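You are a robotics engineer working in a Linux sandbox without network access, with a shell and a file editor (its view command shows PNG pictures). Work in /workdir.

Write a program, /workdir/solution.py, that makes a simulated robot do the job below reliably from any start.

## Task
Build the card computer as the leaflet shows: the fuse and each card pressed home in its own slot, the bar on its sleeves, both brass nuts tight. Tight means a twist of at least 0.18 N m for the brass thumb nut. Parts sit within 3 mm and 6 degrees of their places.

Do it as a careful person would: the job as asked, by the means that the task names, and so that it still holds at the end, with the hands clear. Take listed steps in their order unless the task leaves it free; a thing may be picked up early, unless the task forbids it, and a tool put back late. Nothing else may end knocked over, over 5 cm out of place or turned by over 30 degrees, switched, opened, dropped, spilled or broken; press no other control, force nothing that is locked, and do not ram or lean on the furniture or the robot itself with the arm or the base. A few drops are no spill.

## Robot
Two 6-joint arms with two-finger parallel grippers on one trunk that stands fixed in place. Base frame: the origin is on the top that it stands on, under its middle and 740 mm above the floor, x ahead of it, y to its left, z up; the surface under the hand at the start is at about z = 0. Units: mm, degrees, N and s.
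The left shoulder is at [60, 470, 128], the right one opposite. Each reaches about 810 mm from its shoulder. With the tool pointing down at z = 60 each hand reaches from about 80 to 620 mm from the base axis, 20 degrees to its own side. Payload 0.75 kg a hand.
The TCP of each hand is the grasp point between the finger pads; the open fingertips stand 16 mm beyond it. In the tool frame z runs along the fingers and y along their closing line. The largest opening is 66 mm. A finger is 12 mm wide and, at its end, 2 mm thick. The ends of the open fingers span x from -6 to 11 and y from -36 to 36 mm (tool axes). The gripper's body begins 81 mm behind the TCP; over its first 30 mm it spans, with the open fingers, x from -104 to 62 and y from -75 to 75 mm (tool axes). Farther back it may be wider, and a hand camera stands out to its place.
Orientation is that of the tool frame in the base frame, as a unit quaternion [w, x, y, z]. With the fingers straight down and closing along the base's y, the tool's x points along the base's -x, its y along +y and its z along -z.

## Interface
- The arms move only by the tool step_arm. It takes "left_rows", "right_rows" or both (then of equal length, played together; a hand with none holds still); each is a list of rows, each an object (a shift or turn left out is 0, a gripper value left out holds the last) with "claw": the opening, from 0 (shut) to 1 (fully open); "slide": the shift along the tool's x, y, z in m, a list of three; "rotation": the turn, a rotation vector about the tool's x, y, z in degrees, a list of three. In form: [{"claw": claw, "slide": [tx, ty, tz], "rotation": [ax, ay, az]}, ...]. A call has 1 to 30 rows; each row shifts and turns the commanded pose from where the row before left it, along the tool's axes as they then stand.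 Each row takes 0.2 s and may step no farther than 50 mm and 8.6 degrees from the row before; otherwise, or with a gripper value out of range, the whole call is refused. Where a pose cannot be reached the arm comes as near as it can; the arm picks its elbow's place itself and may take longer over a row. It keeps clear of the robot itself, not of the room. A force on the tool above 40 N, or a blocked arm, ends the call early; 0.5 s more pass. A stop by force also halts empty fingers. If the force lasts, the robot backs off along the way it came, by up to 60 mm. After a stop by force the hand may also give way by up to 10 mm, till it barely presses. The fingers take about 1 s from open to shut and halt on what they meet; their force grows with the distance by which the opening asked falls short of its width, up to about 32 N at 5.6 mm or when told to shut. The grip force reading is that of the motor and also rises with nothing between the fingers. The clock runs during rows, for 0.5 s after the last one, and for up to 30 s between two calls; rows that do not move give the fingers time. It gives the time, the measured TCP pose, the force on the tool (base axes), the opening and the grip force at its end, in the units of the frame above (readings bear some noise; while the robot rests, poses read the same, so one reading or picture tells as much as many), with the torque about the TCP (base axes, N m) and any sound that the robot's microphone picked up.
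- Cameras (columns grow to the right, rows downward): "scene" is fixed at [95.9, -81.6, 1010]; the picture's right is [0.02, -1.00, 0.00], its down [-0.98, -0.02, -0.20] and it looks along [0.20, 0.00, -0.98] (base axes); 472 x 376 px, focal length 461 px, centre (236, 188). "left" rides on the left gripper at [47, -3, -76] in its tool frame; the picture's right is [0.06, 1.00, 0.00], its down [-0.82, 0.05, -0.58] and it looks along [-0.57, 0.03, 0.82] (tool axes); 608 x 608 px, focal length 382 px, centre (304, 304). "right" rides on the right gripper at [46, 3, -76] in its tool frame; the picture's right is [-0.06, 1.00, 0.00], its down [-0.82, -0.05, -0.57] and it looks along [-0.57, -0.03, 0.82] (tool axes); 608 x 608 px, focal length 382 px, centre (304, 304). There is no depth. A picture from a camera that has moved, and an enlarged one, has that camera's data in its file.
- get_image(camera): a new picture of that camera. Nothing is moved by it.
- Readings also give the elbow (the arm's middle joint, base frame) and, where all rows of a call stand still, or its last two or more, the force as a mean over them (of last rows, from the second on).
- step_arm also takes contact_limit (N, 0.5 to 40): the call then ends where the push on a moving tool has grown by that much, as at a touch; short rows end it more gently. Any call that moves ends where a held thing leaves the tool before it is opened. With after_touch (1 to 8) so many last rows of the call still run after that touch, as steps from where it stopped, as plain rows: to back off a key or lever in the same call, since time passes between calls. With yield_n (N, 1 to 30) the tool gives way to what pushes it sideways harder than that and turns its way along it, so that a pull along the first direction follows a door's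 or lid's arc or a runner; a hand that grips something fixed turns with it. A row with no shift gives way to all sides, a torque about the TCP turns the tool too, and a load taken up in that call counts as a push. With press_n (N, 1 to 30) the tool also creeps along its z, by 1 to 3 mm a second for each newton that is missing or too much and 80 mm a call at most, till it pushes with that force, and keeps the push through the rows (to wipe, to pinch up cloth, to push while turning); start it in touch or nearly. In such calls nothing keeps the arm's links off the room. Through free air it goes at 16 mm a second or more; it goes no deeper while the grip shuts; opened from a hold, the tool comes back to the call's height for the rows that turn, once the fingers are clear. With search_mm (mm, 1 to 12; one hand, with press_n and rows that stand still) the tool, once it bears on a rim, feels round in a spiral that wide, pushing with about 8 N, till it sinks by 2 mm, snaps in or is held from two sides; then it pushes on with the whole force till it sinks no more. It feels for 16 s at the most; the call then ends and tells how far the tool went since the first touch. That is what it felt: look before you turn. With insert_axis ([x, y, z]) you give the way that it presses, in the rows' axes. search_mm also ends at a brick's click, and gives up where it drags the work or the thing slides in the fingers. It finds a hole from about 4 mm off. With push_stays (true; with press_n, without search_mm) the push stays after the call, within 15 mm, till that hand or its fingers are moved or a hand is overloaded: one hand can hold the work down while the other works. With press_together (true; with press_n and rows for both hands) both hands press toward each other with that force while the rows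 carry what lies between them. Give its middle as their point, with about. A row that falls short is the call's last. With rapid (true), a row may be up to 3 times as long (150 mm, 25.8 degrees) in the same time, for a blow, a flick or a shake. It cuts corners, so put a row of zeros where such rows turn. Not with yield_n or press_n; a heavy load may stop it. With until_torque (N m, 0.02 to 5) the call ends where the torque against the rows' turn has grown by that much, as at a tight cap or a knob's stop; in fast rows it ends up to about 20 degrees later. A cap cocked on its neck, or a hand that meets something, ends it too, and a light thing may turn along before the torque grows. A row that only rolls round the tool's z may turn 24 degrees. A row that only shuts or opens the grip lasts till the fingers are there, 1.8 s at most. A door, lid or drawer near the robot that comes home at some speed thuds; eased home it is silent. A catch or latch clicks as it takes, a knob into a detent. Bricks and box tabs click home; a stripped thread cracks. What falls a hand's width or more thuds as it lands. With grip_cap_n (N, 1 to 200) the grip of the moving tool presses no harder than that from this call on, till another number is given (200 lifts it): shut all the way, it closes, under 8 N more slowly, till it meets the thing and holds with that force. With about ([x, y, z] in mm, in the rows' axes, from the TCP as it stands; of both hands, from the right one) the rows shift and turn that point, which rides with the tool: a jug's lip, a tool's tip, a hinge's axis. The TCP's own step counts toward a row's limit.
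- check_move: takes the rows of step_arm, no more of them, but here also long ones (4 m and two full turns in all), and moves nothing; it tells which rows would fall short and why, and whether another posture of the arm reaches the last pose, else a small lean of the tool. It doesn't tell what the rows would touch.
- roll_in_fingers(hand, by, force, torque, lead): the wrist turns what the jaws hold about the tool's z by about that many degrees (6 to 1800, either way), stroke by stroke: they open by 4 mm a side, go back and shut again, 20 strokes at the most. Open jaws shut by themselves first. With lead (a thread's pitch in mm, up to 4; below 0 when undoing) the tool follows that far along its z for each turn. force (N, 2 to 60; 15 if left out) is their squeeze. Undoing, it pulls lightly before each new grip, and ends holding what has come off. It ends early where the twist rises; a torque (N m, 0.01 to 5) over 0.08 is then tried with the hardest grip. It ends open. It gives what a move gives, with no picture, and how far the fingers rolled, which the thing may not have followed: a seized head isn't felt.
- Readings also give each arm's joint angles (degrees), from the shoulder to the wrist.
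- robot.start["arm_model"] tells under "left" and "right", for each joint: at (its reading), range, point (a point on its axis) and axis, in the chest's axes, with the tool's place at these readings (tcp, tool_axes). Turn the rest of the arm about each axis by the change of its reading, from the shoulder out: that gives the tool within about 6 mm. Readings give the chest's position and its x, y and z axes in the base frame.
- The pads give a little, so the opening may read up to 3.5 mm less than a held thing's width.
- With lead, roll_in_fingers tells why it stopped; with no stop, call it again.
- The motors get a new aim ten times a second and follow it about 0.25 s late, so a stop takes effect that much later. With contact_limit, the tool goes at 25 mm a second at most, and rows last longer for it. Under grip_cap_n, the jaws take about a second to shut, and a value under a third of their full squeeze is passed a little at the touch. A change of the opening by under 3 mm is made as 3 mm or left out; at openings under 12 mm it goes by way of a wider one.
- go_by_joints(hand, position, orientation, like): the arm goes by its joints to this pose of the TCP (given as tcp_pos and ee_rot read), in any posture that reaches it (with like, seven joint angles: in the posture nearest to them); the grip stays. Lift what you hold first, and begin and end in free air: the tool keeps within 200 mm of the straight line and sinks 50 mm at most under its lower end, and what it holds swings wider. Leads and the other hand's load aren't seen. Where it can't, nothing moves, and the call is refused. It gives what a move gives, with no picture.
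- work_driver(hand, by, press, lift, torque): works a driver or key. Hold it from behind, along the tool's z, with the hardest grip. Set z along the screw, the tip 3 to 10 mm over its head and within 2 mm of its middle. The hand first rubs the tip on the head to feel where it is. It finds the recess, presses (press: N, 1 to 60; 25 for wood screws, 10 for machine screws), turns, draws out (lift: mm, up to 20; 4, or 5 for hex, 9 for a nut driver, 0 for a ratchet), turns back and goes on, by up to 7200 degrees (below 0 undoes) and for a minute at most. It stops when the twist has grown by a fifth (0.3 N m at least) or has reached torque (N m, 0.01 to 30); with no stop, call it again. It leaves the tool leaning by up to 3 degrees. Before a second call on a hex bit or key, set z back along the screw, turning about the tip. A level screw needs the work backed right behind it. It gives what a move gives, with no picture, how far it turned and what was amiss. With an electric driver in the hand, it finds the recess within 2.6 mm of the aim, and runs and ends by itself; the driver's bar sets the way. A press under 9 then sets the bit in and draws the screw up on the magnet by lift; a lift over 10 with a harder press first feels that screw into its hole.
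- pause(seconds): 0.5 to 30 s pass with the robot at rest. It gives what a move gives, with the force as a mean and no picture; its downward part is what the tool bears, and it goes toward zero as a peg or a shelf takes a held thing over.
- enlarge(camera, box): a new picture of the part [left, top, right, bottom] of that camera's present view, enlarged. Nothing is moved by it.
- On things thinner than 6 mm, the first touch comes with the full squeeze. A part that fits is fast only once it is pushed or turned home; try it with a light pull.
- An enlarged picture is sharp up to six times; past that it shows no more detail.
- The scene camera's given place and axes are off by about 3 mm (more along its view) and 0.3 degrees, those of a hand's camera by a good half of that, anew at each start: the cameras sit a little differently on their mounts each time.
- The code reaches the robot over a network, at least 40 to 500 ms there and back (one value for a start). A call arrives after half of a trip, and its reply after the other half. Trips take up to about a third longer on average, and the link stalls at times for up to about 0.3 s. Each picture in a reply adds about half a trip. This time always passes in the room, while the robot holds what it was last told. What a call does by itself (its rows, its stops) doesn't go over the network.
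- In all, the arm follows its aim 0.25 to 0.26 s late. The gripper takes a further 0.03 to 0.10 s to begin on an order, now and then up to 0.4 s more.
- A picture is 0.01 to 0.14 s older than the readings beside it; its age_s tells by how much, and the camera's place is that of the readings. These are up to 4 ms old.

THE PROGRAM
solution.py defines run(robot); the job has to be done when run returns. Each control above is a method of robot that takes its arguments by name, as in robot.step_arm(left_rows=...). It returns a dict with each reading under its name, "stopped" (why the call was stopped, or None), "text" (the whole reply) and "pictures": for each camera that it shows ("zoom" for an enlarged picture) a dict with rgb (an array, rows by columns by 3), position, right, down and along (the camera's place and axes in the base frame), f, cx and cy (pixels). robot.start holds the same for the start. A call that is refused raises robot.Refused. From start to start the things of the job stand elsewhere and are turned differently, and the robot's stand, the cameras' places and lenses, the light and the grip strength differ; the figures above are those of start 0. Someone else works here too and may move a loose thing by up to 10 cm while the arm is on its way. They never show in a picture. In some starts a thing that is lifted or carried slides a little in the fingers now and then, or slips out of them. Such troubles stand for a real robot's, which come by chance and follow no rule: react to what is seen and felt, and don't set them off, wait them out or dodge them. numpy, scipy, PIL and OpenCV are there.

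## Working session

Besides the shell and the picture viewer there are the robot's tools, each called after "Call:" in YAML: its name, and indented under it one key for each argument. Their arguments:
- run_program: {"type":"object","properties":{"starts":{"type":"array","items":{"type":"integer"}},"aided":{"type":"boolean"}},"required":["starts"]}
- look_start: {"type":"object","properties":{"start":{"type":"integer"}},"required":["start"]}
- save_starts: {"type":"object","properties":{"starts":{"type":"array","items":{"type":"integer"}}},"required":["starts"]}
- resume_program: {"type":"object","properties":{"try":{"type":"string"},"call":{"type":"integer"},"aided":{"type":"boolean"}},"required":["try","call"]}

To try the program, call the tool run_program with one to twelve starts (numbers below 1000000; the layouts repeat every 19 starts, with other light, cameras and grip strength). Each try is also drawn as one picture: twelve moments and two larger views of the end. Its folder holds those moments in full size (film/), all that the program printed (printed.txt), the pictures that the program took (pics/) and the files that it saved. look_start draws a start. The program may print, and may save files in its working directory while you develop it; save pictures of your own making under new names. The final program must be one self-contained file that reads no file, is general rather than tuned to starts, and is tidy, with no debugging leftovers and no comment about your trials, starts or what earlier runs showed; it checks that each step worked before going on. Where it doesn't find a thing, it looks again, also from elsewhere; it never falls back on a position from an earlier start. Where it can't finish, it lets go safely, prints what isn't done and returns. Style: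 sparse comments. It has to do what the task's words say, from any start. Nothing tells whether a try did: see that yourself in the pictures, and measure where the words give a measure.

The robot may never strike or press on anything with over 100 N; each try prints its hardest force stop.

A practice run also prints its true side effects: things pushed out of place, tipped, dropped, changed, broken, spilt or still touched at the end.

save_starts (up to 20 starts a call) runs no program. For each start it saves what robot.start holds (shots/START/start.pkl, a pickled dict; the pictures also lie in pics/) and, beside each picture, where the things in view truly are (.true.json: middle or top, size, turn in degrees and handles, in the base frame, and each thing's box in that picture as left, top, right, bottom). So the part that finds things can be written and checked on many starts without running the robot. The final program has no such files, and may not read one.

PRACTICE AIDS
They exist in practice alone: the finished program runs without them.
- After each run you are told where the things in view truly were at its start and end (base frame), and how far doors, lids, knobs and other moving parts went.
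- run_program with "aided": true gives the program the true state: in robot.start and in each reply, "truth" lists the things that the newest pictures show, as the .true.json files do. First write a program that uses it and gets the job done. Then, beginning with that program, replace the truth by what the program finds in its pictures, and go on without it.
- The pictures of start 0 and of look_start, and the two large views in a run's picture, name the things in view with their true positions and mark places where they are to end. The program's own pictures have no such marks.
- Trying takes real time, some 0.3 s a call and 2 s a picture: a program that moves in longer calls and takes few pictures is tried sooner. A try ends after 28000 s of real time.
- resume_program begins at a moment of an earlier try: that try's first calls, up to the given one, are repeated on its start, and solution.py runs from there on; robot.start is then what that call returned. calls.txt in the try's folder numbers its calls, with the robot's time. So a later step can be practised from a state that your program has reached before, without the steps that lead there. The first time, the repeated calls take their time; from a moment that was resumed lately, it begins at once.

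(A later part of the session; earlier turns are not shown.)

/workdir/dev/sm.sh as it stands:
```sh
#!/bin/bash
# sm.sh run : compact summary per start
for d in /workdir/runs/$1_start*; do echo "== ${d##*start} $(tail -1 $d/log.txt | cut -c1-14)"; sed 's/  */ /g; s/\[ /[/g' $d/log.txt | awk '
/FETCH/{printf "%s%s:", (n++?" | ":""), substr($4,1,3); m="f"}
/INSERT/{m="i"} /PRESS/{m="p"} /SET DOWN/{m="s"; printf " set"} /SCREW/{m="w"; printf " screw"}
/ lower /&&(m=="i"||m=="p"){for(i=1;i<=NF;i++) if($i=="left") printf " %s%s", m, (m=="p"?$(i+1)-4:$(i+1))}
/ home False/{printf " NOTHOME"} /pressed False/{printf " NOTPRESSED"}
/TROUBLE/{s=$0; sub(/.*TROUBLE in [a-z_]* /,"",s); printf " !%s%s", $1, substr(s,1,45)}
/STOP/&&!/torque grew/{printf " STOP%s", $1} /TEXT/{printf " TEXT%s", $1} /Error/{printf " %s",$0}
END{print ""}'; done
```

Call:
run_program:
  starts: [38,42,44,46,48,49,50,51,52,53,54,55]

```text
start 38: the program ran to its end; ended at 2182 s after 1145 calls; force stops 1, the hardest at 43 N; side effects: none; picture: runs/039_start38/film.png
truly, at the start (base frame, mm): holding bar middle [342.0, -220.0, 18.0], turned -92.0 degrees; spacer sleeve middle [456.0, 163.0, 46.0], turned 95.0 degrees; spacer sleeve middle [459.0, 117.0, 46.0], turned 95.0 degrees; processor card middle [327.0, 99.0, 44.0], turned -80.0 degrees; memory card middle [233.0, 83.0, 44.0], turned -80.0 degrees; program card middle [390.0, 110.0, 44.0], turned -80.0 degrees; video card middle [264.0, 88.0, 44.0], turned -80.0 degrees; sound card middle [359.0, 104.0, 44.0], turned -80.0 degrees; serial card middle [296.0, 94.0, 44.0], turned -80.0 degrees; green blade fuse middle [402.0, -18.0, 5.0], turned 1.0 degrees; brass thumb nut middle [102.0, -83.0, 7.0], turned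 -34.0 degrees; brass thumb nut middle [203.0, -318.0, 7.0], turned 169.0 degrees; black thumb nut middle [335.0, 255.0, 79.0], turned -90.0 degrees; pink card holder middle [312.0, 97.0, 18.0], turned -80.0 degrees; pink bar rest middle [342.0, -220.0, 7.0], turned -92.0 degrees; power supply cover middle [335.0, 313.0, 53.0], turned -90.0 degrees
truly, at the end (base frame, mm): holding bar middle [340.0, -98.0, 94.0], turned -90.0 degrees; spacer sleeve middle [228.0, -98.0, 50.0], turned -33.0 degrees; spacer sleeve middle [452.0, -98.0, 50.0], turned 158.0 degrees; processor card middle [260.0, -97.0, 52.0], turned -90.0 degrees; memory card middle [292.0, -98.0, 52.0], turned -90.0 degrees; program card middle [324.0, -97.0, 52.0], turned -90.0 degrees; video card middle [356.0, -98.0, 52.0], turned -90.0 degrees; sound card middle [388.0, -98.0, 52.0], turned -90.0 degrees; serial card middle [420.0, -97.0, 52.0], turned -90.0 degrees; green blade fuse middle [228.0, -140.0, 30.0], turned 90.0 degrees; brass thumb nut middle [228.0, -97.0, 105.0], turned -79.0 degrees; brass thumb nut middle [452.0, -97.0, 105.0], turned 142.0 degrees; black thumb nut middle [335.0, 371.0, 79.0], turned -90.0 degrees; burnt regulator module middle [290.0, 462.0, 29.0], turned -90.0 degrees; power supply cover middle [335.0, 313.0, 53.0], turned -90.0 degrees; black thumb nut middle [335.0, 255.0, 79.0], turned -90.0 degrees
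Trouble: the bar doesn't go home.
The computer is built.

start 42: the program ran to its end; ended at 1872 s after 1142 calls; force stops 0; side effects: none; picture: runs/039_start42/film.png
truly, at the start (base frame, mm): holding bar middle [291.0, -296.0, 18.0], turned -93.0 degrees; spacer sleeve middle [399.0, 63.0, 46.0], turned 92.0 degrees; spacer sleeve middle [401.0, 18.0, 46.0], turned 92.0 degrees; processor card middle [286.0, 27.0, 44.0], turned -90.0 degrees; memory card middle [190.0, 26.0, 44.0], turned -90.0 degrees; program card middle [350.0, 27.0, 44.0], turned -90.0 degrees; video card middle [222.0, 26.0, 44.0], turned -90.0 degrees; sound card middle [318.0, 27.0, 44.0], turned -90.0 degrees; serial card middle [254.0, 26.0, 44.0], turned -90.0 degrees; green blade fuse middle [96.0, -46.0, 4.0], turned 127.0 degrees; brass thumb nut middle [82.0, -187.0, 7.0], turned -146.0 degrees; brass thumb nut middle [141.0, -370.0, 7.0], turned 73.0 degrees; red scrap tray middle [355.0, 432.0, 14.0], turned -90.0 degrees; black thumb nut middle [285.0, 321.0, 79.0], turned -90.0 degrees; power supply leaflet middle [564.0, 312.0, 133.0], turned -90.0 degrees; pink bar rest middle [291.0, -296.0, 7.0], turned -93.0 degrees
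truly, at the end (base frame, mm): holding bar middle [291.0, -147.0, 94.0], turned -90.0 degrees; spacer sleeve middle [178.0, -147.0, 50.0], turned 82.0 degrees; spacer sleeve middle [402.0, -147.0, 50.0], turned 19.0 degrees; processor card middle [210.0, -148.0, 52.0], turned -90.0 degrees; memory card middle [242.0, -147.0, 52.0], turned -90.0 degrees; program card middle [274.0, -147.0, 52.0], turned -90.0 degrees; video card middle [306.0, -147.0, 52.0], turned -90.0 degrees; sound card middle [338.0, -147.0, 52.0], turned -90.0 degrees; serial card middle [370.0, -148.0, 52.0], turned -90.0 degrees; green blade fuse middle [178.0, -190.0, 31.0], turned 90.0 degrees; brass thumb nut middle [402.0, -148.0, 105.0], turned 171.0 degrees; brass thumb nut middle [141.0, -370.0, 7.0], turned 73.0 degrees; black thumb nut middle [285.0, 321.0, 79.0], turned -90.0 degrees; burnt regulator module middle [240.0, 412.0, 29.0], turned -90.0 degrees; pink module holder middle [235.0, 415.0, 11.0], turned -90.0 degrees; power supply cover middle [285.0, 263.0, 53.0], turned -90.0 degrees
Trouble: the nut is out of reach.
Trouble: the nut is out of reach.
Trouble: the nut is out of reach.
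Trouble: the nut is out of reach.
Trouble: the nut is out of reach.
Trouble: the nut is out of reach.
Stopped: the nut was given up.
Not done: nut.

start 44: the program ran to its end; ended at 1963 s after 1188 calls; force stops 0; side effects: none; picture: runs/039_start44/film.png
truly, at the start (base frame, mm): holding bar middle [348.0, -238.0, 18.0], turned -82.0 degrees; spacer sleeve middle [427.0, 133.0, 46.0], turned 108.0 degrees; spacer sleeve middle [441.0, 89.0, 46.0], turned 108.0 degrees; processor card middle [274.0, 55.0, 44.0], turned -88.0 degrees; memory card middle [178.0, 52.0, 44.0], turned -88.0 degrees; program card middle [338.0, 57.0, 44.0], turned -88.0 degrees; video card middle [210.0, 53.0, 44.0], turned -88.0 degrees; sound card middle [306.0, 56.0, 44.0], turned -88.0 degrees; serial card middle [242.0, 54.0, 44.0], turned -88.0 degrees; green blade fuse middle [108.0, 91.0, 4.0], turned 2.0 degrees; brass thumb nut middle [140.0, -131.0, 7.0], turned -163.0 degrees; brass thumb nut middle [224.0, -307.0, 7.0], turned 0.0 degrees; black thumb nut middle [335.0, 255.0, 79.0], turned -90.0 degrees; pink card holder middle [259.0, 54.0, 18.0], turned -88.0 degrees; pink bar rest middle [348.0, -238.0, 7.0], turned -82.0 degrees; pink peg holder middle [443.0, 86.0, 13.0], turned -72.0 degrees
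truly, at the end (base frame, mm): holding bar middle [341.0, -97.0, 94.0], turned -90.0 degrees; spacer sleeve middle [229.0, -97.0, 50.0], turned 6.0 degrees; spacer sleeve middle [452.0, -98.0, 50.0], turned 154.0 degrees; processor card middle [260.0, -97.0, 52.0], turned -90.0 degrees; memory card middle [292.0, -97.0, 52.0], turned -90.0 degrees; program card middle [324.0, -98.0, 52.0], turned -90.0 degrees; video card middle [356.0, -97.0, 52.0], turned -90.0 degrees; sound card middle [388.0, -97.0, 52.0], turned -90.0 degrees; serial card middle [420.0, -98.0, 52.0], turned -90.0 degrees; green blade fuse middle [228.0, -140.0, 30.0], turned 90.0 degrees; brass thumb nut middle [452.0, -97.0, 105.0], turned 140.0 degrees; brass thumb nut middle [228.0, -97.0, 105.0], turned -57.0 degrees; power supply cover middle [335.0, 313.0, 53.0], turned -90.0 degrees; black thumb nut middle [335.0, 255.0, 79.0], turned -90.0 degrees; power supply chassis middle [335.0, 313.0, 42.0], turned -90.0 degrees; pink bar rest middle [348.0, -238.0, 7.0], turned -82.0 degrees
Trouble: the bar doesn't go home.
Trouble: the left arm was stopped on its way (out of reach).
The computer is built.

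start 46: the program ran to its end; ended at 1848 s after 1077 calls; force stops 0; side effects: none; picture: runs/039_start46/film.png
truly, at the start (base frame, mm): holding bar middle [263.0, -217.0, 18.0], turned -91.0 degrees; spacer sleeve middle [464.0, 154.0, 46.0], turned 96.0 degrees; spacer sleeve middle [470.0, 108.0, 46.0], turned 96.0 degrees; processor card middle [336.0, 74.0, 44.0], turned -86.0 degrees; memory card middle [240.0, 68.0, 44.0], turned -86.0 degrees; program card middle [400.0, 78.0, 44.0], turned -86.0 degrees; video card middle [272.0, 70.0, 44.0], turned -86.0 degrees; sound card middle [368.0, 76.0, 44.0], turned -86.0 degrees; serial card middle [304.0, 72.0, 44.0], turned -86.0 degrees; green blade fuse middle [110.0, -21.0, 4.0], turned 118.0 degrees; brass thumb nut middle [167.0, -321.0, 7.0], turned -83.0 degrees; brass thumb nut middle [367.0, -296.0, 7.0], turned -103.0 degrees; pink bar rest middle [263.0, -217.0, 7.0], turned -91.0 degrees; black thumb nut middle [335.0, 255.0, 79.0], turned -90.0 degrees; pink card holder middle [321.0, 73.0, 18.0], turned -86.0 degrees; power supply cover middle [335.0, 313.0, 53.0], turned -90.0 degrees
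truly, at the end (base frame, mm): holding bar middle [340.0, -97.0, 94.0], turned -90.0 degrees; spacer sleeve middle [228.0, -98.0, 50.0], turned 10.0 degrees; spacer sleeve middle [452.0, -97.0, 50.0], turned 173.0 degrees; processor card middle [260.0, -97.0, 52.0], turned -90.0 degrees; memory card middle [292.0, -98.0, 52.0], turned -90.0 degrees; program card middle [324.0, -97.0, 52.0], turned -90.0 degrees; video card middle [356.0, -98.0, 52.0], turned -90.0 degrees; sound card middle [388.0, -97.0, 52.0], turned -90.0 degrees; serial card middle [420.0, -98.0, 52.0], turned -90.0 degrees; green blade fuse middle [228.0, -140.0, 30.0], turned 90.0 degrees; brass thumb nut middle [228.0, -97.0, 105.0], turned -126.0 degrees; brass thumb nut middle [452.0, -97.0, 105.0], turned -153.0 degrees; power supply cover middle [335.0, 313.0, 53.0], turned -90.0 degrees; black thumb nut middle [335.0, 255.0, 79.0], turned -90.0 degrees; power supply chassis middle [335.0, 313.0, 42.0], turned -90.0 degrees; pink bar rest middle [263.0, -217.0, 7.0], turned -91.0 degrees
Trouble: the bar doesn't go home.
The computer is built.

start 48: the program ran to its end; ended at 1996 s after 1084 calls; force stops 0; side effects: cc nut on the floor; picture: runs/039_start48/film.png
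truly, at the start (base frame, mm): holding bar middle [329.0, -234.0, 18.0], turned -94.0 degrees; spacer sleeve middle [459.0, 109.0, 46.0], turned 89.0 degrees; spacer sleeve middle [458.0, 63.0, 46.0], turned 89.0 degrees; processor card middle [331.0, 70.0, 44.0], turned -92.0 degrees; memory card middle [235.0, 72.0, 44.0], turned -92.0 degrees; program card middle [395.0, 68.0, 44.0], turned -92.0 degrees; video card middle [267.0, 72.0, 44.0], turned -92.0 degrees; sound card middle [363.0, 69.0, 44.0], turned -92.0 degrees; serial card middle [299.0, 71.0, 44.0], turned -92.0 degrees; green blade fuse middle [225.0, -29.0, 9.0], turned 179.0 degrees; brass thumb nut middle [57.0, -169.0, 7.0], turned 167.0 degrees; brass thumb nut middle [167.0, -14.0, 7.0], turned -84.0 degrees; black thumb nut middle [335.0, 255.0, 79.0], turned -90.0 degrees; pink card holder middle [316.0, 70.0, 18.0], turned -92.0 degrees; pink peg holder middle [458.0, 59.0, 13.0], turned -91.0 degrees; pink bar rest middle [329.0, -234.0, 7.0], turned -94.0 degrees
truly, at the end (base frame, mm): holding bar middle [341.0, -98.0, 94.0], turned -90.0 degrees; spacer sleeve middle [228.0, -98.0, 50.0], turned 18.0 degrees; spacer sleeve middle [453.0, -97.0, 50.0], turned 175.0 degrees; processor card middle [260.0, -98.0, 52.0], turned -90.0 degrees; memory card middle [292.0, -97.0, 52.0], turned -90.0 degrees; program card middle [324.0, -97.0, 52.0], turned -90.0 degrees; video card middle [356.0, -97.0, 52.0], turned -90.0 degrees; sound card middle [388.0, -97.0, 52.0], turned -90.0 degrees; serial card middle [420.0, -97.0, 52.0], turned -90.0 degrees; green blade fuse middle [228.0, -140.0, 30.0], turned 90.0 degrees; brass thumb nut middle [452.0, -97.0, 105.0], turned -138.0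 degrees; black thumb nut middle [335.0, 371.0, 79.0], turned -90.0 degrees; burnt regulator module middle [290.0, 463.0, 29.0], turned -90.0 degrees; power supply cover middle [335.0, 313.0, 53.0], turned -90.0 degrees; black thumb nut middle [335.0, 255.0, 79.0], turned -90.0 degrees; pink module holder middle [285.0, 466.0, 11.0], turned -90.0 degrees
Trouble: the right arm cannot rise.
Trouble: the nut cannot be found.
Trouble: the nut cannot be found.
Trouble: the nut cannot be found.
Trouble: the nut cannot be found.
Trouble: the nut cannot be found.
Stopped: the nut was given up.
Not done: nut.

start 49: the program ran to its end; ended at 588 s after 299 calls; force stops 0; side effects: none; picture: runs/039_start49/film.png
truly, at the start (base frame, mm): holding bar middle [290.0, -322.0, 18.0], turned -90.0 degrees; spacer sleeve middle [356.0, 22.0, 46.0], turned 109.0 degrees; processor card middle [221.0, 3.0, 44.0], turned -104.0 degrees; memory card middle [127.0, 26.0, 44.0], turned -104.0 degrees; program card middle [283.0, -12.0, 44.0], turned -104.0 degrees; video card middle [159.0, 18.0, 44.0], turned -104.0 degrees; sound card middle [252.0, -4.0, 44.0], turned -104.0 degrees; serial card middle [190.0, 11.0, 44.0], turned -104.0 degrees; green blade fuse middle [396.0, -376.0, 4.0], turned 21.0 degrees; brass thumb nut middle [101.0, -283.0, 7.0], turned -16.0 degrees; brass thumb nut middle [137.0, -189.0, 7.0], turned 24.0 degrees; pink bar rest middle [290.0, -322.0, 7.0], turned -90.0 degrees; red scrap tray middle [355.0, 383.0, 14.0], turned -90.0 degrees; black thumb nut middle [285.0, 271.0, 79.0], turned -90.0 degrees; burnt regulator module middle [240.0, 363.0, 29.0], turned -90.0 degrees; power supply leaflet middle [564.0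, 263.0, 133.0], turned -90.0 degrees
truly, at the end (base frame, mm): holding bar middle [290.0, -322.0, 18.0], turned -90.0 degrees; spacer sleeve middle [356.0, 22.0, 46.0], turned 109.0 degrees; spacer sleeve middle [371.0, -21.0, 46.0], turned 109.0 degrees; processor card middle [221.0, 3.0, 44.0], turned -104.0 degrees; memory card middle [127.0, 26.0, 44.0], turned -104.0 degrees; program card middle [283.0, -12.0, 44.0], turned -104.0 degrees; video card middle [306.0, -197.0, 52.0], turned -90.0 degrees; sound card middle [327.0, -196.0, 69.0], turned -87.0 degrees; serial card middle [190.0, 11.0, 44.0], turned -104.0 degrees; green blade fuse middle [396.0, -376.0, 4.0], turned 21.0 degrees; brass thumb nut middle [101.0, -283.0, 7.0], turned -16.0 degrees; burnt regulator module middle [240.0, 363.0, 29.0], turned -90.0 degrees; black thumb nut middle [285.0, 271.0, 79.0], turned -90.0 degrees; pink module holder middle [235.0, 366.0, 11.0], turned -90.0 degrees; power supply cover middle [285.0, 213.0, 53.0], turned -90.0 degrees; pink bar rest middle [290.0, -322.0, 7.0], turned -90.0 degrees
Trouble: the right arm was stopped on its way (stopped in row 8 (right hand): the held thing left the tool; the commanded pose is now the measured one).
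Trouble: the sound card is out of reach.
Trouble: the sound card is out of reach.
Trouble: the sound card is out of reach.
Trouble: the sound card is out of reach.
Trouble: the sound card is out of reach.
Stopped: the sound card was given up.
Not done: sound card, serial card, processor card, memory card, program card, fuse, sleeve, sleeve, bar, nut, nut.

start 50: the program ran to its end; ended at 1974 s after 1186 calls; force stops 1, the hardest at 40 N; side effects: none; picture: runs/039_start50/film.png
truly, at the start (base frame, mm): holding bar middle [254.0, -222.0, 18.0], turned -98.0 degrees; spacer sleeve middle [456.0, 122.0, 46.0], turned 104.0 degrees; spacer sleeve middle [467.0, 77.0, 46.0], turned 104.0 degrees; processor card middle [313.0, 95.0, 44.0], turned -88.0 degrees; memory card middle [217.0, 91.0, 44.0], turned -88.0 degrees; program card middle [377.0, 97.0, 44.0], turned -88.0 degrees; video card middle [249.0, 92.0, 44.0], turned -88.0 degrees; sound card middle [345.0, 96.0, 44.0], turned -88.0 degrees; serial card middle [281.0, 93.0, 44.0], turned -88.0 degrees; green blade fuse middle [174.0, -10.0, 4.0], turned 96.0 degrees; brass thumb nut middle [262.0, -11.0, 7.0], turned 139.0 degrees; brass thumb nut middle [162.0, -306.0, 7.0], turned -153.0 degrees; black thumb nut middle [335.0, 255.0, 79.0], turned -90.0 degrees; pink card holder middle [298.0, 94.0, 18.0], turned -88.0 degrees; pink bar rest middle [254.0, -222.0, 7.0], turned -98.0 degrees; pink peg holder middle [468.0, 73.0, 13.0], turned -76.0 degrees
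truly, at the end (base frame, mm): holding bar middle [339.0, -97.0, 94.0], turned -90.0 degrees; spacer sleeve middle [228.0, -98.0, 50.0], turned 38.0 degrees; spacer sleeve middle [452.0, -97.0, 50.0], turned 177.0 degrees; processor card middle [260.0, -98.0, 52.0], turned -90.0 degrees; memory card middle [292.0, -98.0, 52.0], turned -90.0 degrees; program card middle [324.0, -98.0, 52.0], turned -90.0 degrees; video card middle [356.0, -97.0, 52.0], turned -90.0 degrees; sound card middle [388.0, -98.0, 52.0], turned -90.0 degrees; serial card middle [420.0, -97.0, 52.0], turned -90.0 degrees; green blade fuse middle [228.0, -140.0, 30.0], turned 90.0 degrees; brass thumb nut middle [452.0, -97.0, 105.0], turned -141.0 degrees; brass thumb nut middle [228.0, -97.0, 105.0], turned -171.0 degrees; power supply cover middle [335.0, 313.0, 53.0], turned -90.0 degrees; black thumb nut middle [335.0, 255.0, 79.0], turned -90.0 degrees; pink bar rest middle [254.0, -222.0, 7.0], turned -98.0 degrees; red scrap tray middle [405.0, 483.0, 14.0], turned -90.0 degrees
The computer is built.

start 51: the program ran to its end; ended at 2104 s after 1141 calls; force stops 0; side effects: none; picture: runs/039_start51/film.png
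truly, at the start (base frame, mm): holding bar middle [366.0, -251.0, 18.0], turned -73.0 degrees; spacer sleeve middle [456.0, 140.0, 46.0], turned 87.0 degrees; spacer sleeve middle [454.0, 94.0, 46.0], turned 87.0 degrees; processor card middle [318.0, 107.0, 44.0], turned -71.0 degrees; memory card middle [227.0, 76.0, 44.0], turned -71.0 degrees; program card middle [378.0, 128.0, 44.0], turned -71.0 degrees; video card middle [257.0, 87.0, 44.0], turned -71.0 degrees; sound card middle [348.0, 117.0, 44.0], turned -71.0 degrees; serial card middle [287.0, 97.0, 44.0], turned -71.0 degrees; green blade fuse middle [457.0, -27.0, 8.0], turned 166.0 degrees; brass thumb nut middle [121.0, -236.0, 7.0], turned -126.0 degrees; brass thumb nut middle [176.0, -92.0, 7.0], turned 63.0 degrees; black thumb nut middle [335.0, 255.0, 79.0], turned -90.0 degrees; pink card holder middle [304.0, 102.0, 18.0], turned -71.0 degrees; pink bar rest middle [366.0, -251.0, 7.0], turned -73.0 degrees; power supply cover middle [335.0, 313.0, 53.0], turned -90.0 degrees
truly, at the end (base frame, mm): holding bar middle [340.0, -97.0, 94.0], turned -90.0 degrees; spacer sleeve middle [228.0, -98.0, 50.0], turned 135.0 degrees; spacer sleeve middle [452.0, -97.0, 50.0], turned 131.0 degrees; processor card middle [260.0, -97.0, 52.0], turned -90.0 degrees; memory card middle [292.0, -98.0, 52.0], turned -90.0 degrees; program card middle [324.0, -97.0, 52.0], turned -90.0 degrees; video card middle [356.0, -97.0, 52.0], turned -90.0 degrees; sound card middle [388.0, -97.0, 52.0], turned -90.0 degrees; serial card middle [420.0, -97.0, 52.0], turned -90.0 degrees; green blade fuse middle [228.0, -140.0, 30.0], turned 90.0 degrees; brass thumb nut middle [452.0, -97.0, 105.0], turned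 163.0 degrees; brass thumb nut middle [228.0, -97.0, 105.0], turned 84.0 degrees; black thumb nut middle [335.0, 371.0, 79.0], turned -90.0 degrees; burnt regulator module middle [290.0, 463.0, 29.0], turned -90.0 degrees; power supply cover middle [335.0, 313.0, 53.0], turned -90.0 degrees; black thumb nut middle [335.0, 255.0, 79.0], turned -90.0 degrees
Trouble: the fuse is out of reach.
Trouble: the right arm cannot reach its target.
Trouble: the right arm cannot reach its target.
The computer is built.

start 52: the program ran to its end; ended at 1695 s after 1050 calls; force stops 0; side effects: none; picture: runs/039_start52/film.png
truly, at the start (base frame, mm): holding bar middle [312.0, -232.0, 18.0], turned -95.0 degrees; spacer sleeve middle [392.0, 194.0, 46.0], turned 78.0 degrees; spacer sleeve middle [383.0, 149.0, 46.0], turned 78.0 degrees; processor card middle [228.0, 58.0, 44.0], turned -79.0 degrees; memory card middle [134.0, 39.0, 44.0], turned -79.0 degrees; program card middle [291.0, 70.0, 44.0], turned -79.0 degrees; video card middle [165.0, 45.0, 44.0], turned -79.0 degrees; sound card middle [260.0, 64.0, 44.0], turned -79.0 degrees; serial card middle [197.0, 51.0, 44.0], turned -79.0 degrees; green blade fuse middle [467.0, -182.0, 4.0], turned 12.0 degrees; brass thumb nut middle [361.0, -313.0, 7.0], turned -30.0 degrees; brass thumb nut middle [334.0, -365.0, 7.0], turned 152.0 degrees; pink bar rest middle [312.0, -232.0, 7.0], turned -95.0 degrees; pink card holder middle [214.0, 55.0, 18.0], turned -79.0 degrees; black thumb nut middle [335.0, 255.0, 79.0], turned -90.0 degrees; pink peg holder middle [382.0, 145.0, 13.0], turned -102.0 degrees
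truly, at the end (base frame, mm): holding bar middle [340.0, -97.0, 94.0], turned -90.0 degrees; spacer sleeve middle [228.0, -97.0, 50.0], turned -41.0 degrees; spacer sleeve middle [453.0, -97.0, 50.0], turned 132.0 degrees; processor card middle [260.0, -98.0, 52.0], turned -90.0 degrees; memory card middle [292.0, -98.0, 52.0], turned -90.0 degrees; program card middle [324.0, -98.0, 52.0], turned -90.0 degrees; video card middle [356.0, -97.0, 52.0], turned -90.0 degrees; sound card middle [388.0, -97.0, 52.0], turned -90.0 degrees; serial card middle [420.0, -97.0, 52.0], turned -90.0 degrees; green blade fuse middle [228.0, -140.0, 30.0], turned 90.0 degrees; brass thumb nut middle [228.0, -97.0, 105.0], turned -15.0 degrees; brass thumb nut middle [452.0, -97.0, 105.0], turned 137.0 degrees; black thumb nut middle [335.0, 371.0, 79.0], turned -90.0 degrees; power supply cover middle [335.0, 313.0, 53.0], turned -90.0 degrees; black thumb nut middle [335.0, 255.0, 79.0], turned -90.0 degrees; power supply chassis middle [335.0, 313.0, 42.0], turned -90.0 degrees
The computer is built.

start 53: the program ran to its end; ended at 1943 s after 1142 calls; force stops 0; side effects: none; picture: runs/039_start53/film.png
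truly, at the start (base frame, mm): holding bar middle [311.0, -240.0, 18.0], turned -107.0 degrees; spacer sleeve middle [461.0, 166.0, 46.0], turned 79.0 degrees; spacer sleeve middle [452.0, 121.0, 46.0], turned 79.0 degrees; processor card middle [255.0, 108.0, 44.0], turned -58.0 degrees; memory card middle [174.0, 57.0, 44.0], turned -58.0 degrees; program card middle [309.0, 142.0, 44.0], turned -58.0 degrees; video card middle [201.0, 74.0, 44.0], turned -58.0 degrees; sound card middle [282.0, 125.0, 44.0], turned -58.0 degrees; serial card middle [228.0, 91.0, 44.0], turned -58.0 degrees; green blade fuse middle [465.0, -171.0, 8.0], turned 37.0 degrees; brass thumb nut middle [147.0, -245.0, 7.0], turned 118.0 degrees; brass thumb nut middle [392.0, -343.0, 7.0], turned -110.0 degrees; black thumb nut middle [335.0, 255.0, 79.0], turned -90.0 degrees; pink card holder middle [242.0, 100.0, 18.0], turned -58.0 degrees; pink bar rest middle [311.0, -240.0, 7.0], turned -107.0 degrees; pink peg holder middle [452.0, 117.0, 13.0], turned -101.0 degrees
truly, at the end (base frame, mm): holding bar middle [341.0, -97.0, 94.0], turned -90.0 degrees; spacer sleeve middle [228.0, -98.0, 50.0], turned -19.0 degrees; spacer sleeve middle [452.0, -97.0, 50.0], turned 149.0 degrees; processor card middle [260.0, -98.0, 52.0], turned -90.0 degrees; memory card middle [292.0, -98.0, 52.0], turned -90.0 degrees; program card middle [324.0, -97.0, 52.0], turned -90.0 degrees; video card middle [356.0, -98.0, 52.0], turned -90.0 degrees; sound card middle [388.0, -98.0, 52.0], turned -90.0 degrees; serial card middle [420.0, -98.0, 52.0], turned -90.0 degrees; green blade fuse middle [228.0, -140.0, 30.0], turned 90.0 degrees; brass thumb nut middle [228.0, -97.0, 105.0],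 turned 93.0 degrees; brass thumb nut middle [452.0, -97.0, 105.0], turned -130.0 degrees; power supply cover middle [335.0, 313.0, 53.0], turned -90.0 degrees; black thumb nut middle [335.0, 255.0, 79.0], turned -90.0 degrees; power supply chassis middle [335.0, 313.0, 42.0], turned -90.0 degrees; pink bar rest middle [311.0, -240.0, 7.0], turned -107.0 degrees
Trouble: the memory card is not where it was.
The computer is built.

start 54: the program ran to its end; ended at 1172 s after 639 calls; force stops 0; side effects: none; picture: runs/039_start54/film.png
truly, at the start (base frame, mm): holding bar middle [336.0, -360.0, 18.0], turned -99.0 degrees; spacer sleeve middle [426.0, 53.0, 46.0], turned 100.0 degrees; spacer sleeve middle [434.0, 8.0, 46.0], turned 100.0 degrees; processor card middle [276.0, -17.0, 44.0], turned -106.0 degrees; memory card middle [184.0, 10.0, 44.0], turned -106.0 degrees; program card middle [338.0, -35.0, 44.0], turned -106.0 degrees; video card middle [215.0, 1.0, 44.0], turned -106.0 degrees; sound card middle [307.0, -26.0, 44.0], turned -106.0 degrees; serial card middle [246.0, -8.0, 44.0], turned -106.0 degrees; green blade fuse middle [452.0, -178.0, 14.0], turned -113.0 degrees; brass thumb nut middle [161.0, -171.0, 7.0], turned -91.0 degrees; brass thumb nut middle [118.0, -303.0, 7.0], turned 145.0 degrees; burnt regulator module middle [290.0, 363.0, 29.0], turned -90.0 degrees; black thumb nut middle [335.0, 271.0, 79.0], turned -90.0 degrees; pink module holder middle [285.0, 366.0, 11.0], turned -90.0 degrees; pink bar rest middle [336.0, -360.0, 7.0], turned -99.0 degrees
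truly, at the end (base frame, mm): holding bar middle [336.0, -360.0, 18.0], turned -99.0 degrees; spacer sleeve middle [426.0, 53.0, 46.0], turned 100.0 degrees; spacer sleeve middle [434.0, 8.0, 46.0], turned 100.0 degrees; processor card middle [260.0, -198.0, 52.0], turned -90.0 degrees; memory card middle [292.0, -197.0, 52.0], turned -90.0 degrees; program card middle [324.0, -197.0, 52.0], turned -90.0 degrees; sound card middle [388.0, -197.0, 52.0], turned -90.0 degrees; serial card middle [420.0, -197.0, 52.0], turned -90.0 degrees; green blade fuse middle [140.0, 202.0, 4.0], turned 15.0 degrees; brass thumb nut middle [161.0, -171.0, 7.0], turned -91.0 degrees; brass thumb nut middle [118.0, -303.0, 7.0], turned 145.0 degrees; black thumb nut middle [335.0, 271.0, 79.0], turned -90.0 degrees; power supply cover middle [335.0, 213.0, 53.0], turned -90.0 degrees; power supply chassis middle [335.0, 213.0, 42.0], turned -90.0 degrees; pink card holder middle [262.0, -15.0, 18.0], turned -106.0 degrees; burnt regulator module middle [290.0, 363.0, 29.0], turned -90.0 degrees
Trouble: the fuse doesn't show in the hand.
Trouble: the right arm cannot rise.
Trouble: the right arm cannot rise.
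Trouble: the right arm cannot rise.
Trouble: the right arm cannot rise.
Trouble: the left arm was stopped on its way (out of reach).
Stopped: the fuse was given up.
Not done: fuse, sleeve, sleeve, bar, nut, nut.

start 55: the program ran to its end; ended at 2624 s after 1326 calls; force stops 0; side effects: none; picture: runs/039_start55/film.png
truly, at the start (base frame, mm): holding bar middle [336.0, -207.0, 18.0], turned -90.0 degrees; spacer sleeve middle [442.0, 118.0, 46.0], turned 84.0 degrees; spacer sleeve middle [437.0, 72.0, 46.0], turned 84.0 degrees; processor card middle [273.0, 115.0, 44.0], turned -60.0 degrees; memory card middle [190.0, 68.0, 44.0], turned -60.0 degrees; program card middle [329.0, 147.0, 44.0], turned -60.0 degrees; video card middle [217.0, 84.0, 44.0], turned -60.0 degrees; sound card middle [301.0, 131.0, 44.0], turned -60.0 degrees; serial card middle [245.0, 99.0, 44.0], turned -60.0 degrees; green blade fuse middle [185.0, -80.0, 4.0], turned 179.0 degrees; brass thumb nut middle [111.0, -241.0, 7.0], turned 135.0 degrees; brass thumb nut middle [162.0, -186.0, 7.0], turned -122.0 degrees; black thumb nut middle [335.0, 255.0, 79.0], turned -90.0 degrees; pink bar rest middle [336.0, -207.0, 7.0], turned -90.0 degrees; pink card holder middle [260.0, 108.0, 18.0], turned -60.0 degrees; pink peg holder middle [437.0, 68.0, 13.0], turned -96.0 degrees
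truly, at the end (base frame, mm): holding bar middle [340.0, -97.0, 94.0], turned 90.0 degrees; spacer sleeve middle [228.0, -97.0, 50.0], turned 154.0 degrees; spacer sleeve middle [452.0, -97.0, 50.0], turned 23.0 degrees; processor card middle [260.0, -98.0, 52.0], turned -90.0 degrees; memory card middle [292.0, -98.0, 52.0], turned -90.0 degrees; program card middle [324.0, -97.0, 52.0], turned -90.0 degrees; video card middle [356.0, -97.0, 52.0], turned -90.0 degrees; sound card middle [388.0, -98.0, 52.0], turned -90.0 degrees; serial card middle [420.0, -97.0, 52.0], turned -90.0 degrees; green blade fuse middle [228.0, -139.0, 31.0], turned 90.0 degrees; brass thumb nut middle [452.0, -98.0, 105.0], turned 69.0 degrees; brass thumb nut middle [228.0, -98.0, 105.0], turned -167.0 degrees; black thumb nut middle [335.0, 371.0, 79.0], turned -90.0 degrees; burnt regulator module middle [290.0, 462.0, 29.0], turned -90.0 degrees; power supply cover middle [335.0, 313.0, 53.0], turned -90.0 degrees; black thumb nut middle [335.0, 255.0, 79.0], turned -90.0 degrees
Trouble: the sound card is not where it was.
Trouble: the bar doesn't go home.
Trouble: the bar doesn't go home.
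The computer is built.
```

```bash
cd /workdir/dev; ./sm.sh 039 | cut -c1-900
```

```text
== 38 [1145 2182s] E
vid: i-0.7 p-0.7 | sou: i-0.8 p-0.9 | ser: i-0.3 STOP[268 p-1 | pro: i0.0 p-0.7 | mem: i-0.5 p-0.5 | pro: i-0.2 p-0.4 | fus: set | fus: i0.0 p-0.7 | sle: i0.0 | sle: i-0.6 | bar: i6.3 NOTHOME ![839the bar doesn't go home | bar: i0.1 | nut: i5.8 screw | nut: i6.1 screw
== 42 [1142 1871s] E
vid: i-0.4 p-0.2 | sou: i-0.7 p-0.3 | ser: i0.0 p-0.3 | pro: i0.0 p-0.5 | mem: i0.4 p-0.6 | pro: i4.5 p5.1 NOTPRESSED p4.9 NOTPRESSED | pro: i-0.0 p-0.2 | fus: set | fus: i0.1 p-0.8 | sle: i1.5 | sle: i1.8 | bar: i-0.4 | nut: i5.6 screw | nut: ![988the nut is out of reach | nut: ![1029the nut is out of reach | nut: ![1058the nut is out of reach | nut: ![1086the nut is out of reach | nut: ![1114the nut is out of reach | nut: ![1142the nut is out of reach ![1142the nut was given up
== 44 [1188 1963s] E
vid: i0.2 p0.1 | sou: i-0.5 p0.1 | ser: i-0.4 p0.1 | pro: i-0.1 p-0.2 | mem: i-0.7 p0.2 | pro: i0.3 p0.1 | fus: set | fus: i0.1 p0 | sle: i-2.0 | sle: i102.5 i102.5 i102.7 i3.0 | bar: i6.3 NOTHOME ![874the bar doesn't go home TEXT[904 ![905the left arm was stopped on its way (out of r | bar: i3.1 | nut: i5.8 screw | nut: i5.5 screw
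== 46 [1077 1848s] E
vid: i0.0 p-0.4 | sou: i-0.3 p-0.5 | ser: i-0.2 p-0.7 | pro: i0.3 p-0.3 | mem: i-0.2 p-0.3 | pro: i-0.5 p-0.4 | fus: i-0.1 p-0.5 | sle: i-0.5 | sle: i0.8 | bar: i6.4 NOTHOME ![771the bar doesn't go home | bar: i0.2 | nut: i5.9 screw | nut: i4.7 screw
== 48 [1084 1995s] E
vid: i-0.2 p-0.8 | sou: i-1.0 p-0.8 | ser: i-0.2 p-0.9 | pro: i-0.5 p-0.9 | mem: i-0.3 p-0.9 | pro: i-0.3 p-0.6 | fus: set | fus: i-0.3 p-0.8 | sle: i0.1 | sle: i2.1 | bar: i5.7 | nut: i5.3 screw | nut: STOP[936 TEXT[936 ![936the right arm cannot rise TEXT[937 ![1084the nut was given up
== 49 [299 588s] END
vid: i-0.2 p-0.9 | sou: STOP[134 ![134the right arm was stopped on its way (stopped | sou: ![176the sound card is out of reach | sou: ![205the sound card is out of reach | sou: ![236the sound card is out of reach | sou: ![271the sound card is out of reach | sou: ![299the sound card is out of reach ![299the sound card was given up
== 50 [1186 1974s] E
vid: i0.3 p-0.3 | sou: i-0.2 p-0.2 | ser: i-0.3 STOP[259 p-0.4 | pro: i-0.2 p-0.2 | mem: i0.1 p-0.4 | pro: i0.1 p-0.1 | fus: set | fus: i11.7 i-0.0 p-0.7 | sle: i-0.4 | sle: i103.7 i103.3 i101.2 i103.5 i1.2 | bar: i0.2 | nut: i5.7 screw | nut: i5.5 screw
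== 51 [1141 2104s] E
vid: i0.4 p-0.3 | sou: i-0.5 p-0.5 | ser: i0.1 p-0.2 | pro: i-0.3 p-0.2 | mem: i-0.0 p-0.2 | pro: i-0.8 p-0.4 | fus: ![512the fuse is out of reach | fus: ![553the right arm cannot reach its target | fus: ![596the right arm cannot reach its target | fus: set | fus: i-0.4 p-0.9 | sle: i0.0 | sle: i0.2 | bar: i-0.2 | nut: i6.0 screw | nut: i5.6 screw
== 52 [1050 1695s] E
vid: i0.1 p-0.7 | sou: i-0.6 p-0.6 | ser: i-0.1 p-0.5 | pro: i-0.6 p-0.4 | mem: i-0.6 p-0.5 | pro: i-0.5 p-0.5 | fus: set | fus: i0.3 p-0.8 | sle: i0.5 | sle: i0.5 | bar: i0.2 | nut: i5.6 screw | nut: i4.3 screw
== 53 [1142 1943s] E
vid: i-0.0 p-0.6 | sou: i-0.8 p-0.4 | ser: i0.1 p-0.2 | pro: i-0.2 p-0.6 | mem: i4.1 p5 NOTPRESSED p5 NOTPRESSED | mem: ![461the memory card is not where it was p-0.5 | pro: i-0.5 p-0.4 | fus: set | fus: i-0.0 p-0.7 | sle: i0.5 | sle: i1.2 | bar: i-0.1 | nut: i5.9 screw | nut: i5.4 screw
== 54 [635 1172s] EN
fus: set | vid: i-0.1 p-0.1 | sou: i-1.4 p-0.4 | ser: i-0.6 p-0.6 | pro: i-0.1 p0 | mem: i-0.8 p-0.3 | pro: i-0.7 p-0.6 | fus: ![551the fuse doesn't show in the hand set TEXT[579 TEXT[586 ![587the right arm cannot rise TEXT[591 TEXT[598 ![599the right arm cannot rise TEXT[604 TEXT[611 ![612the right arm cannot rise TEXT[616 TEXT[623 ![624the right arm cannot rise TEXT[631 TEXT[633 ![633the left arm was stopped on its way (out of r ![633the fuse was given up TEXT[634 ![634the right arm was stopped on its way (out of  TEXT[635 ![635the left arm cannot rise
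== 55 [1326 2623s] E
vid: i-0.4 p-0.5 | sou: ![112the sound card is not where it was | sou: i-0.1 p-0.5 | ser: i-0.2 p-0.3 | pro: i0.2 p-0.4 | mem: i-0.8 p-0.6 | pro: i21.5 i0.7 p-0.6 | fus: set | fus: i0.1 p-0.8 | sle: i0.3 | sle: i103.2 i2.7 | bar: i5.9 NOTHOME ![896the bar doesn't go home | bar: i5.9 NOTHOME ![991the bar doesn't go home | bar: i-0.0 | nut: i6.2 screw | nut: i10.3 i6.1 screw
```

```bash
cd /workdir/dev; cat lg.sh; ./lg.sh 039_start48 "STOP" 14 8 30 230; echo; ./lg.sh 039_start49 "STOP" 12 22 40 230; grep -n "^13[0-4] " ../runs/039_start49/joints.txt | cut -c1-200
```

```text
#!/bin/bash
# lg.sh run pattern before after [max] [width]: log lines round the first matches
grep -v '  search' /workdir/runs/$1/log.txt | sed 's/  */ /g; s/\[ /[/g' | grep -m${5:-1} -B${3:-5} -A${4:-3} -E "$2" | cut -c1-${6:-170}
[884 1594s] settle True 2 [-0.2 -0.1 0.8 0.1 -0.1 -0. ]
[885 1596s] claw 0 22.60 32.00
[886 1603s] roll 160>159.4 [112.1 0.2 117. ] F [4.8 4.4 3.9] T 0.06 22.30
[889 1610s] roll -160>-159.7 [112.6 -0.6 124.3] F [-1.3 -1.3 -0.5] T -0.02 65.50
[891 1614s] settle True 2 [0.5 0.9 2.2 0.3 -0.2 0.1]
[892 1616s] claw 0 22.30 31.90
[893 1622s] roll 160>159.3 [111.8 -0.8 115.4] F [7. 7.8 4.8] T 0.02 22.30
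[896 1630s] roll -160>-159.7 [112.7 -0.8 126.8] F [5.5 6.1 2.5] T -0.01 65.70
[897 1632s] settle True 1 [1. 0.5 -0.7 -0.1 -0.3 -0. ]
[898 1634s] claw 0 22.30 31.80
[899 1640s] roll 160>159.4 [111.8 -0.8 120.6] F [4.8 3.8 3.8] T 0.05 22.30
[901 1646s] roll -160>-159.8 [111.6 -1.2 120.6] F [-5.3 -4.3 -3.4] T 0.00 65.70
[902 1648s] settle True 1 [0.7 -0.2 0.9 -0.1 0.2 -0.3]
[903 1650s] claw 0 22.30 32.50
[904 1653s] STOP stopped in row 13 (right hand): the torque grew by the amount asked; the commanded pose is now the measured one
[905 1654s] roll 160>-22.0 [111.8 0.2 120.3] F [-5. -3.5 -8.8] T -0.14 22.30
[906 1655s] roll -18>-21.1 [111.8 -0. 120.3] F [-4.4 -4.9 -8.4] T 0.20 22.30
[907 1657s] roll -16>-18.8 [111.7 -0.3 120.4] F [-5.2 -4.6 -8.1] T 0.31 22.30
[908 1658s] roll -15>-18.0 [111.7 -0.3 120.4] F [3.7 2.5 0. ] T 0.32 22.30
[909 1659s] roll -14>-17.2 [111.7 -0.3 120.4] F [5.7 5.3 0.3] T 0.37 22.30
[910 1660s] roll -14>-16.4 [111.7 -0.3 120.4] F [4.6 4. 0.6] T 0.33 22.30
[914 1666s] lift 3 [0.5 0.5 31. 0.6 -0.4 -0.5]
[917 1666s] fit f027 0.78 161 2 at [111.9 -0.1 99. -0. -0.2 -30. ]
[917 1666s] home True
[917 1666s] SNAP i11
[917 1666s] FETCH nut
[917 1666s] plan nut 0.07 right True pick [91.1 4.8 128.5 0.3 47. 3.9] lean 0 put [65.9 12.6 95.1 0.7 72.2 -6.6] lean 0 
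[921 1682s] travel miss [-3.7 9.1 -1.5]
[922 1682s] locate right False [0. 0. 0. -0. -0. 0.]
[922 1682s] confirm True 0.95 moved [0.4 0.7 -0.4 -0.3 -0.5 -0. ] at [-283. -71.5 -1.1 -0.3 -0.5 -0. ]
[924 1688s] settle True 2 [-0.8 -0.7 0.1 0.2 -0.1 0.1]
[925 1688s] locate right False [-0. 0. -0. -0. 0. -0.]
[925 1688s] confirm True 0.96 moved [0.2 -0.3 0.2 -0.6 -0.4 -0. ] at [-282.8 -71.8 -0.9 -0.9 -0.9 -0. ]
[931 1697s] lower 5 [0.4 -0.5 -0.1 -0.2 0.1 0.2] left 0.1 F 39/3 33/2 28/3 22/2 18/3 [-0.1 1.7]
[932 1698s] claw 0 22.30 31.60
[935 1702s] lift 3 [0.5 -0. 13.1 -0.7 -0.2 -0. ]
[935 1702s] INSERT nut
[936 1705s] STOP stopped in row 8 (right hand): the held thing left the tool; the commanded pose is now the measured one
[936 1705s] TEXT heard: thud, thud
[936 1705s] TROUBLE in travel the right arm cannot rise
[936 1705s] LET GO nut False
[937 1707s] TEXT heard: thud, thud
[941 1712s] lift 4 [0.3 -0. 31. -0.1 -0.1 -0.1]
[941 1712s] SURVEY
[971 1772s] found nutNone
[971 1772s] LET GO nut False

[106 194s] locate right False [-0. 0. 0. 0. 0. 0.]
[106 194s] confirm True 0.83 moved [0.9 -0.3 -0. -0.2 -0.5 -0.2] at [-36.5 193. 6. -0.2 -2.5 -13.4]
[108 200s] settle True 2 [0.3 -1.4 -0.5 -0.1 0.1 -0.1]
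[109 200s] locate right False [-0. -0. -0. -0. -0. 0.]
[109 200s] confirm True 0.74 moved [-1.9 -0.9 1.1 0.3 1.2 -0.9] at [-38.4 192.1 7.1 -0.1 -1.3 -14.3]
[118 213s] lower 8 [-0.3 -0.3 0.2 -0.3 0. 0. ] left -0.2 F 102/2 98/3 92/2 88/2 86/2 85/2 85/2 84/2 [1.4 1.3]
[119 214s] claw 0 11.00 30.90
[125 223s] lift 6 [0.3 0.5 43.1 -1.4 0.4 -0.2]
[125 223s] INSERT sound card
[129 238s] travel miss [-0.4 0. 16.4]
[129 238s] watch True [-101.5 148.8 182.6]
[132 238s] inspect f003 0.79 268 2 held moved [-0.5 -0.2 1.7 0.5 0.3 -0.5] at [47.1 -0.2 74. -0.3 -0.6 0.4]
[134 244s] STOP stopped in row 8 (right hand): the held thing left the tool; the commanded pose is now the measured one
[134 244s] TROUBLE in settle the right arm was stopped on its way (stopped in row 8 (right hand): the held thing left the tool; the commanded pose is now the measured one)
[134 244s] LET GO sound card False
[139 252s] lift 4 [0.4 0. 30.7 0. 0. -0.1]
[144 258s] lift 4 [-1.8 -0.2 27.7 0. 0.3 -0.7]
[144 258s] SURVEY
[176 324s] found sou[42 -11 73] ser[-102 208 73] pro[-70 200 74] mem[-164 225 73] pro[-8 186 73] fus[108 -184 5] sle[66 220 46] sle[81 176 46] bar[0 -125 18] nut[-189 -86 9] nut[-153 8 9]
[176 324s] FETCH sound card
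[176 324s] TROUBLE in choose the sound card is out of reach
[176 324s] LET GO sound card False
[176 324s] SURVEY
[205 387s] found sou[42 -4 72] ser[-102 208 72] pro[-71 201 73] mem[-164 223 73] pro[-9 185 73] fus[108 -184 4] sle[82 176 46] sle[66 219 46] bar[-16 -125 19] nut[-189 -85 9] nut[-153 8 10]
[205 387s] FETCH sound card
[205 387s] TROUBLE in choose the sound card is out of reach
[205 387s] LET GO sound card False
[205 387s] SURVEY
[233 447s] found sou[50 -1 73] ser[-102 208 73] pro[-70 201 73] mem[-164 222 72] pro[-9 184 73] fus[108 -184 5] sle[81 176 46] sle[65 218 46] bar[-15 -126 18] nut[-189 -86 9] nut[-153 9 9]
[233 447s] FETCH sound card
[233 447s] plan sound card 2.48 right True pick [46.1 17.3 95.4 -3.9 76.8 -28.6] lean 10 put [46.7 16.4 95.2 -4.2 77.6 -41.5] lean 10 
[235 462s] travel miss [-1.5 -1.7 -13.2]
[236 462s] confirm True 0.58 moved [-15.2 -13.4 0.6 -0.3 -0.2 19.5] at [36.8 -15. 6.4 -0.1 -2. 6.1]
[236 462s] TROUBLE in choose the sound card is out of reach
[236 462s] LET GO sound card False
95:133 0 0 42.552 8.187 95.206 3.615 77.862 -47.643 42.717 7.71 95.172 3.618 78.097 -47.428 1.5 1.8 2.0 -0.05 0.14 -0.05 48.104 3.179 148.823
96:134 0 1 42.82 8.906 96.284 3.487 76.814 -47.484 42.82 8.906 96.284 3.487 76.814 -47.484 -1.2 -1.5 -0.7 0.05 -0.13 -0.03 47.488 2.926 134.933
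```

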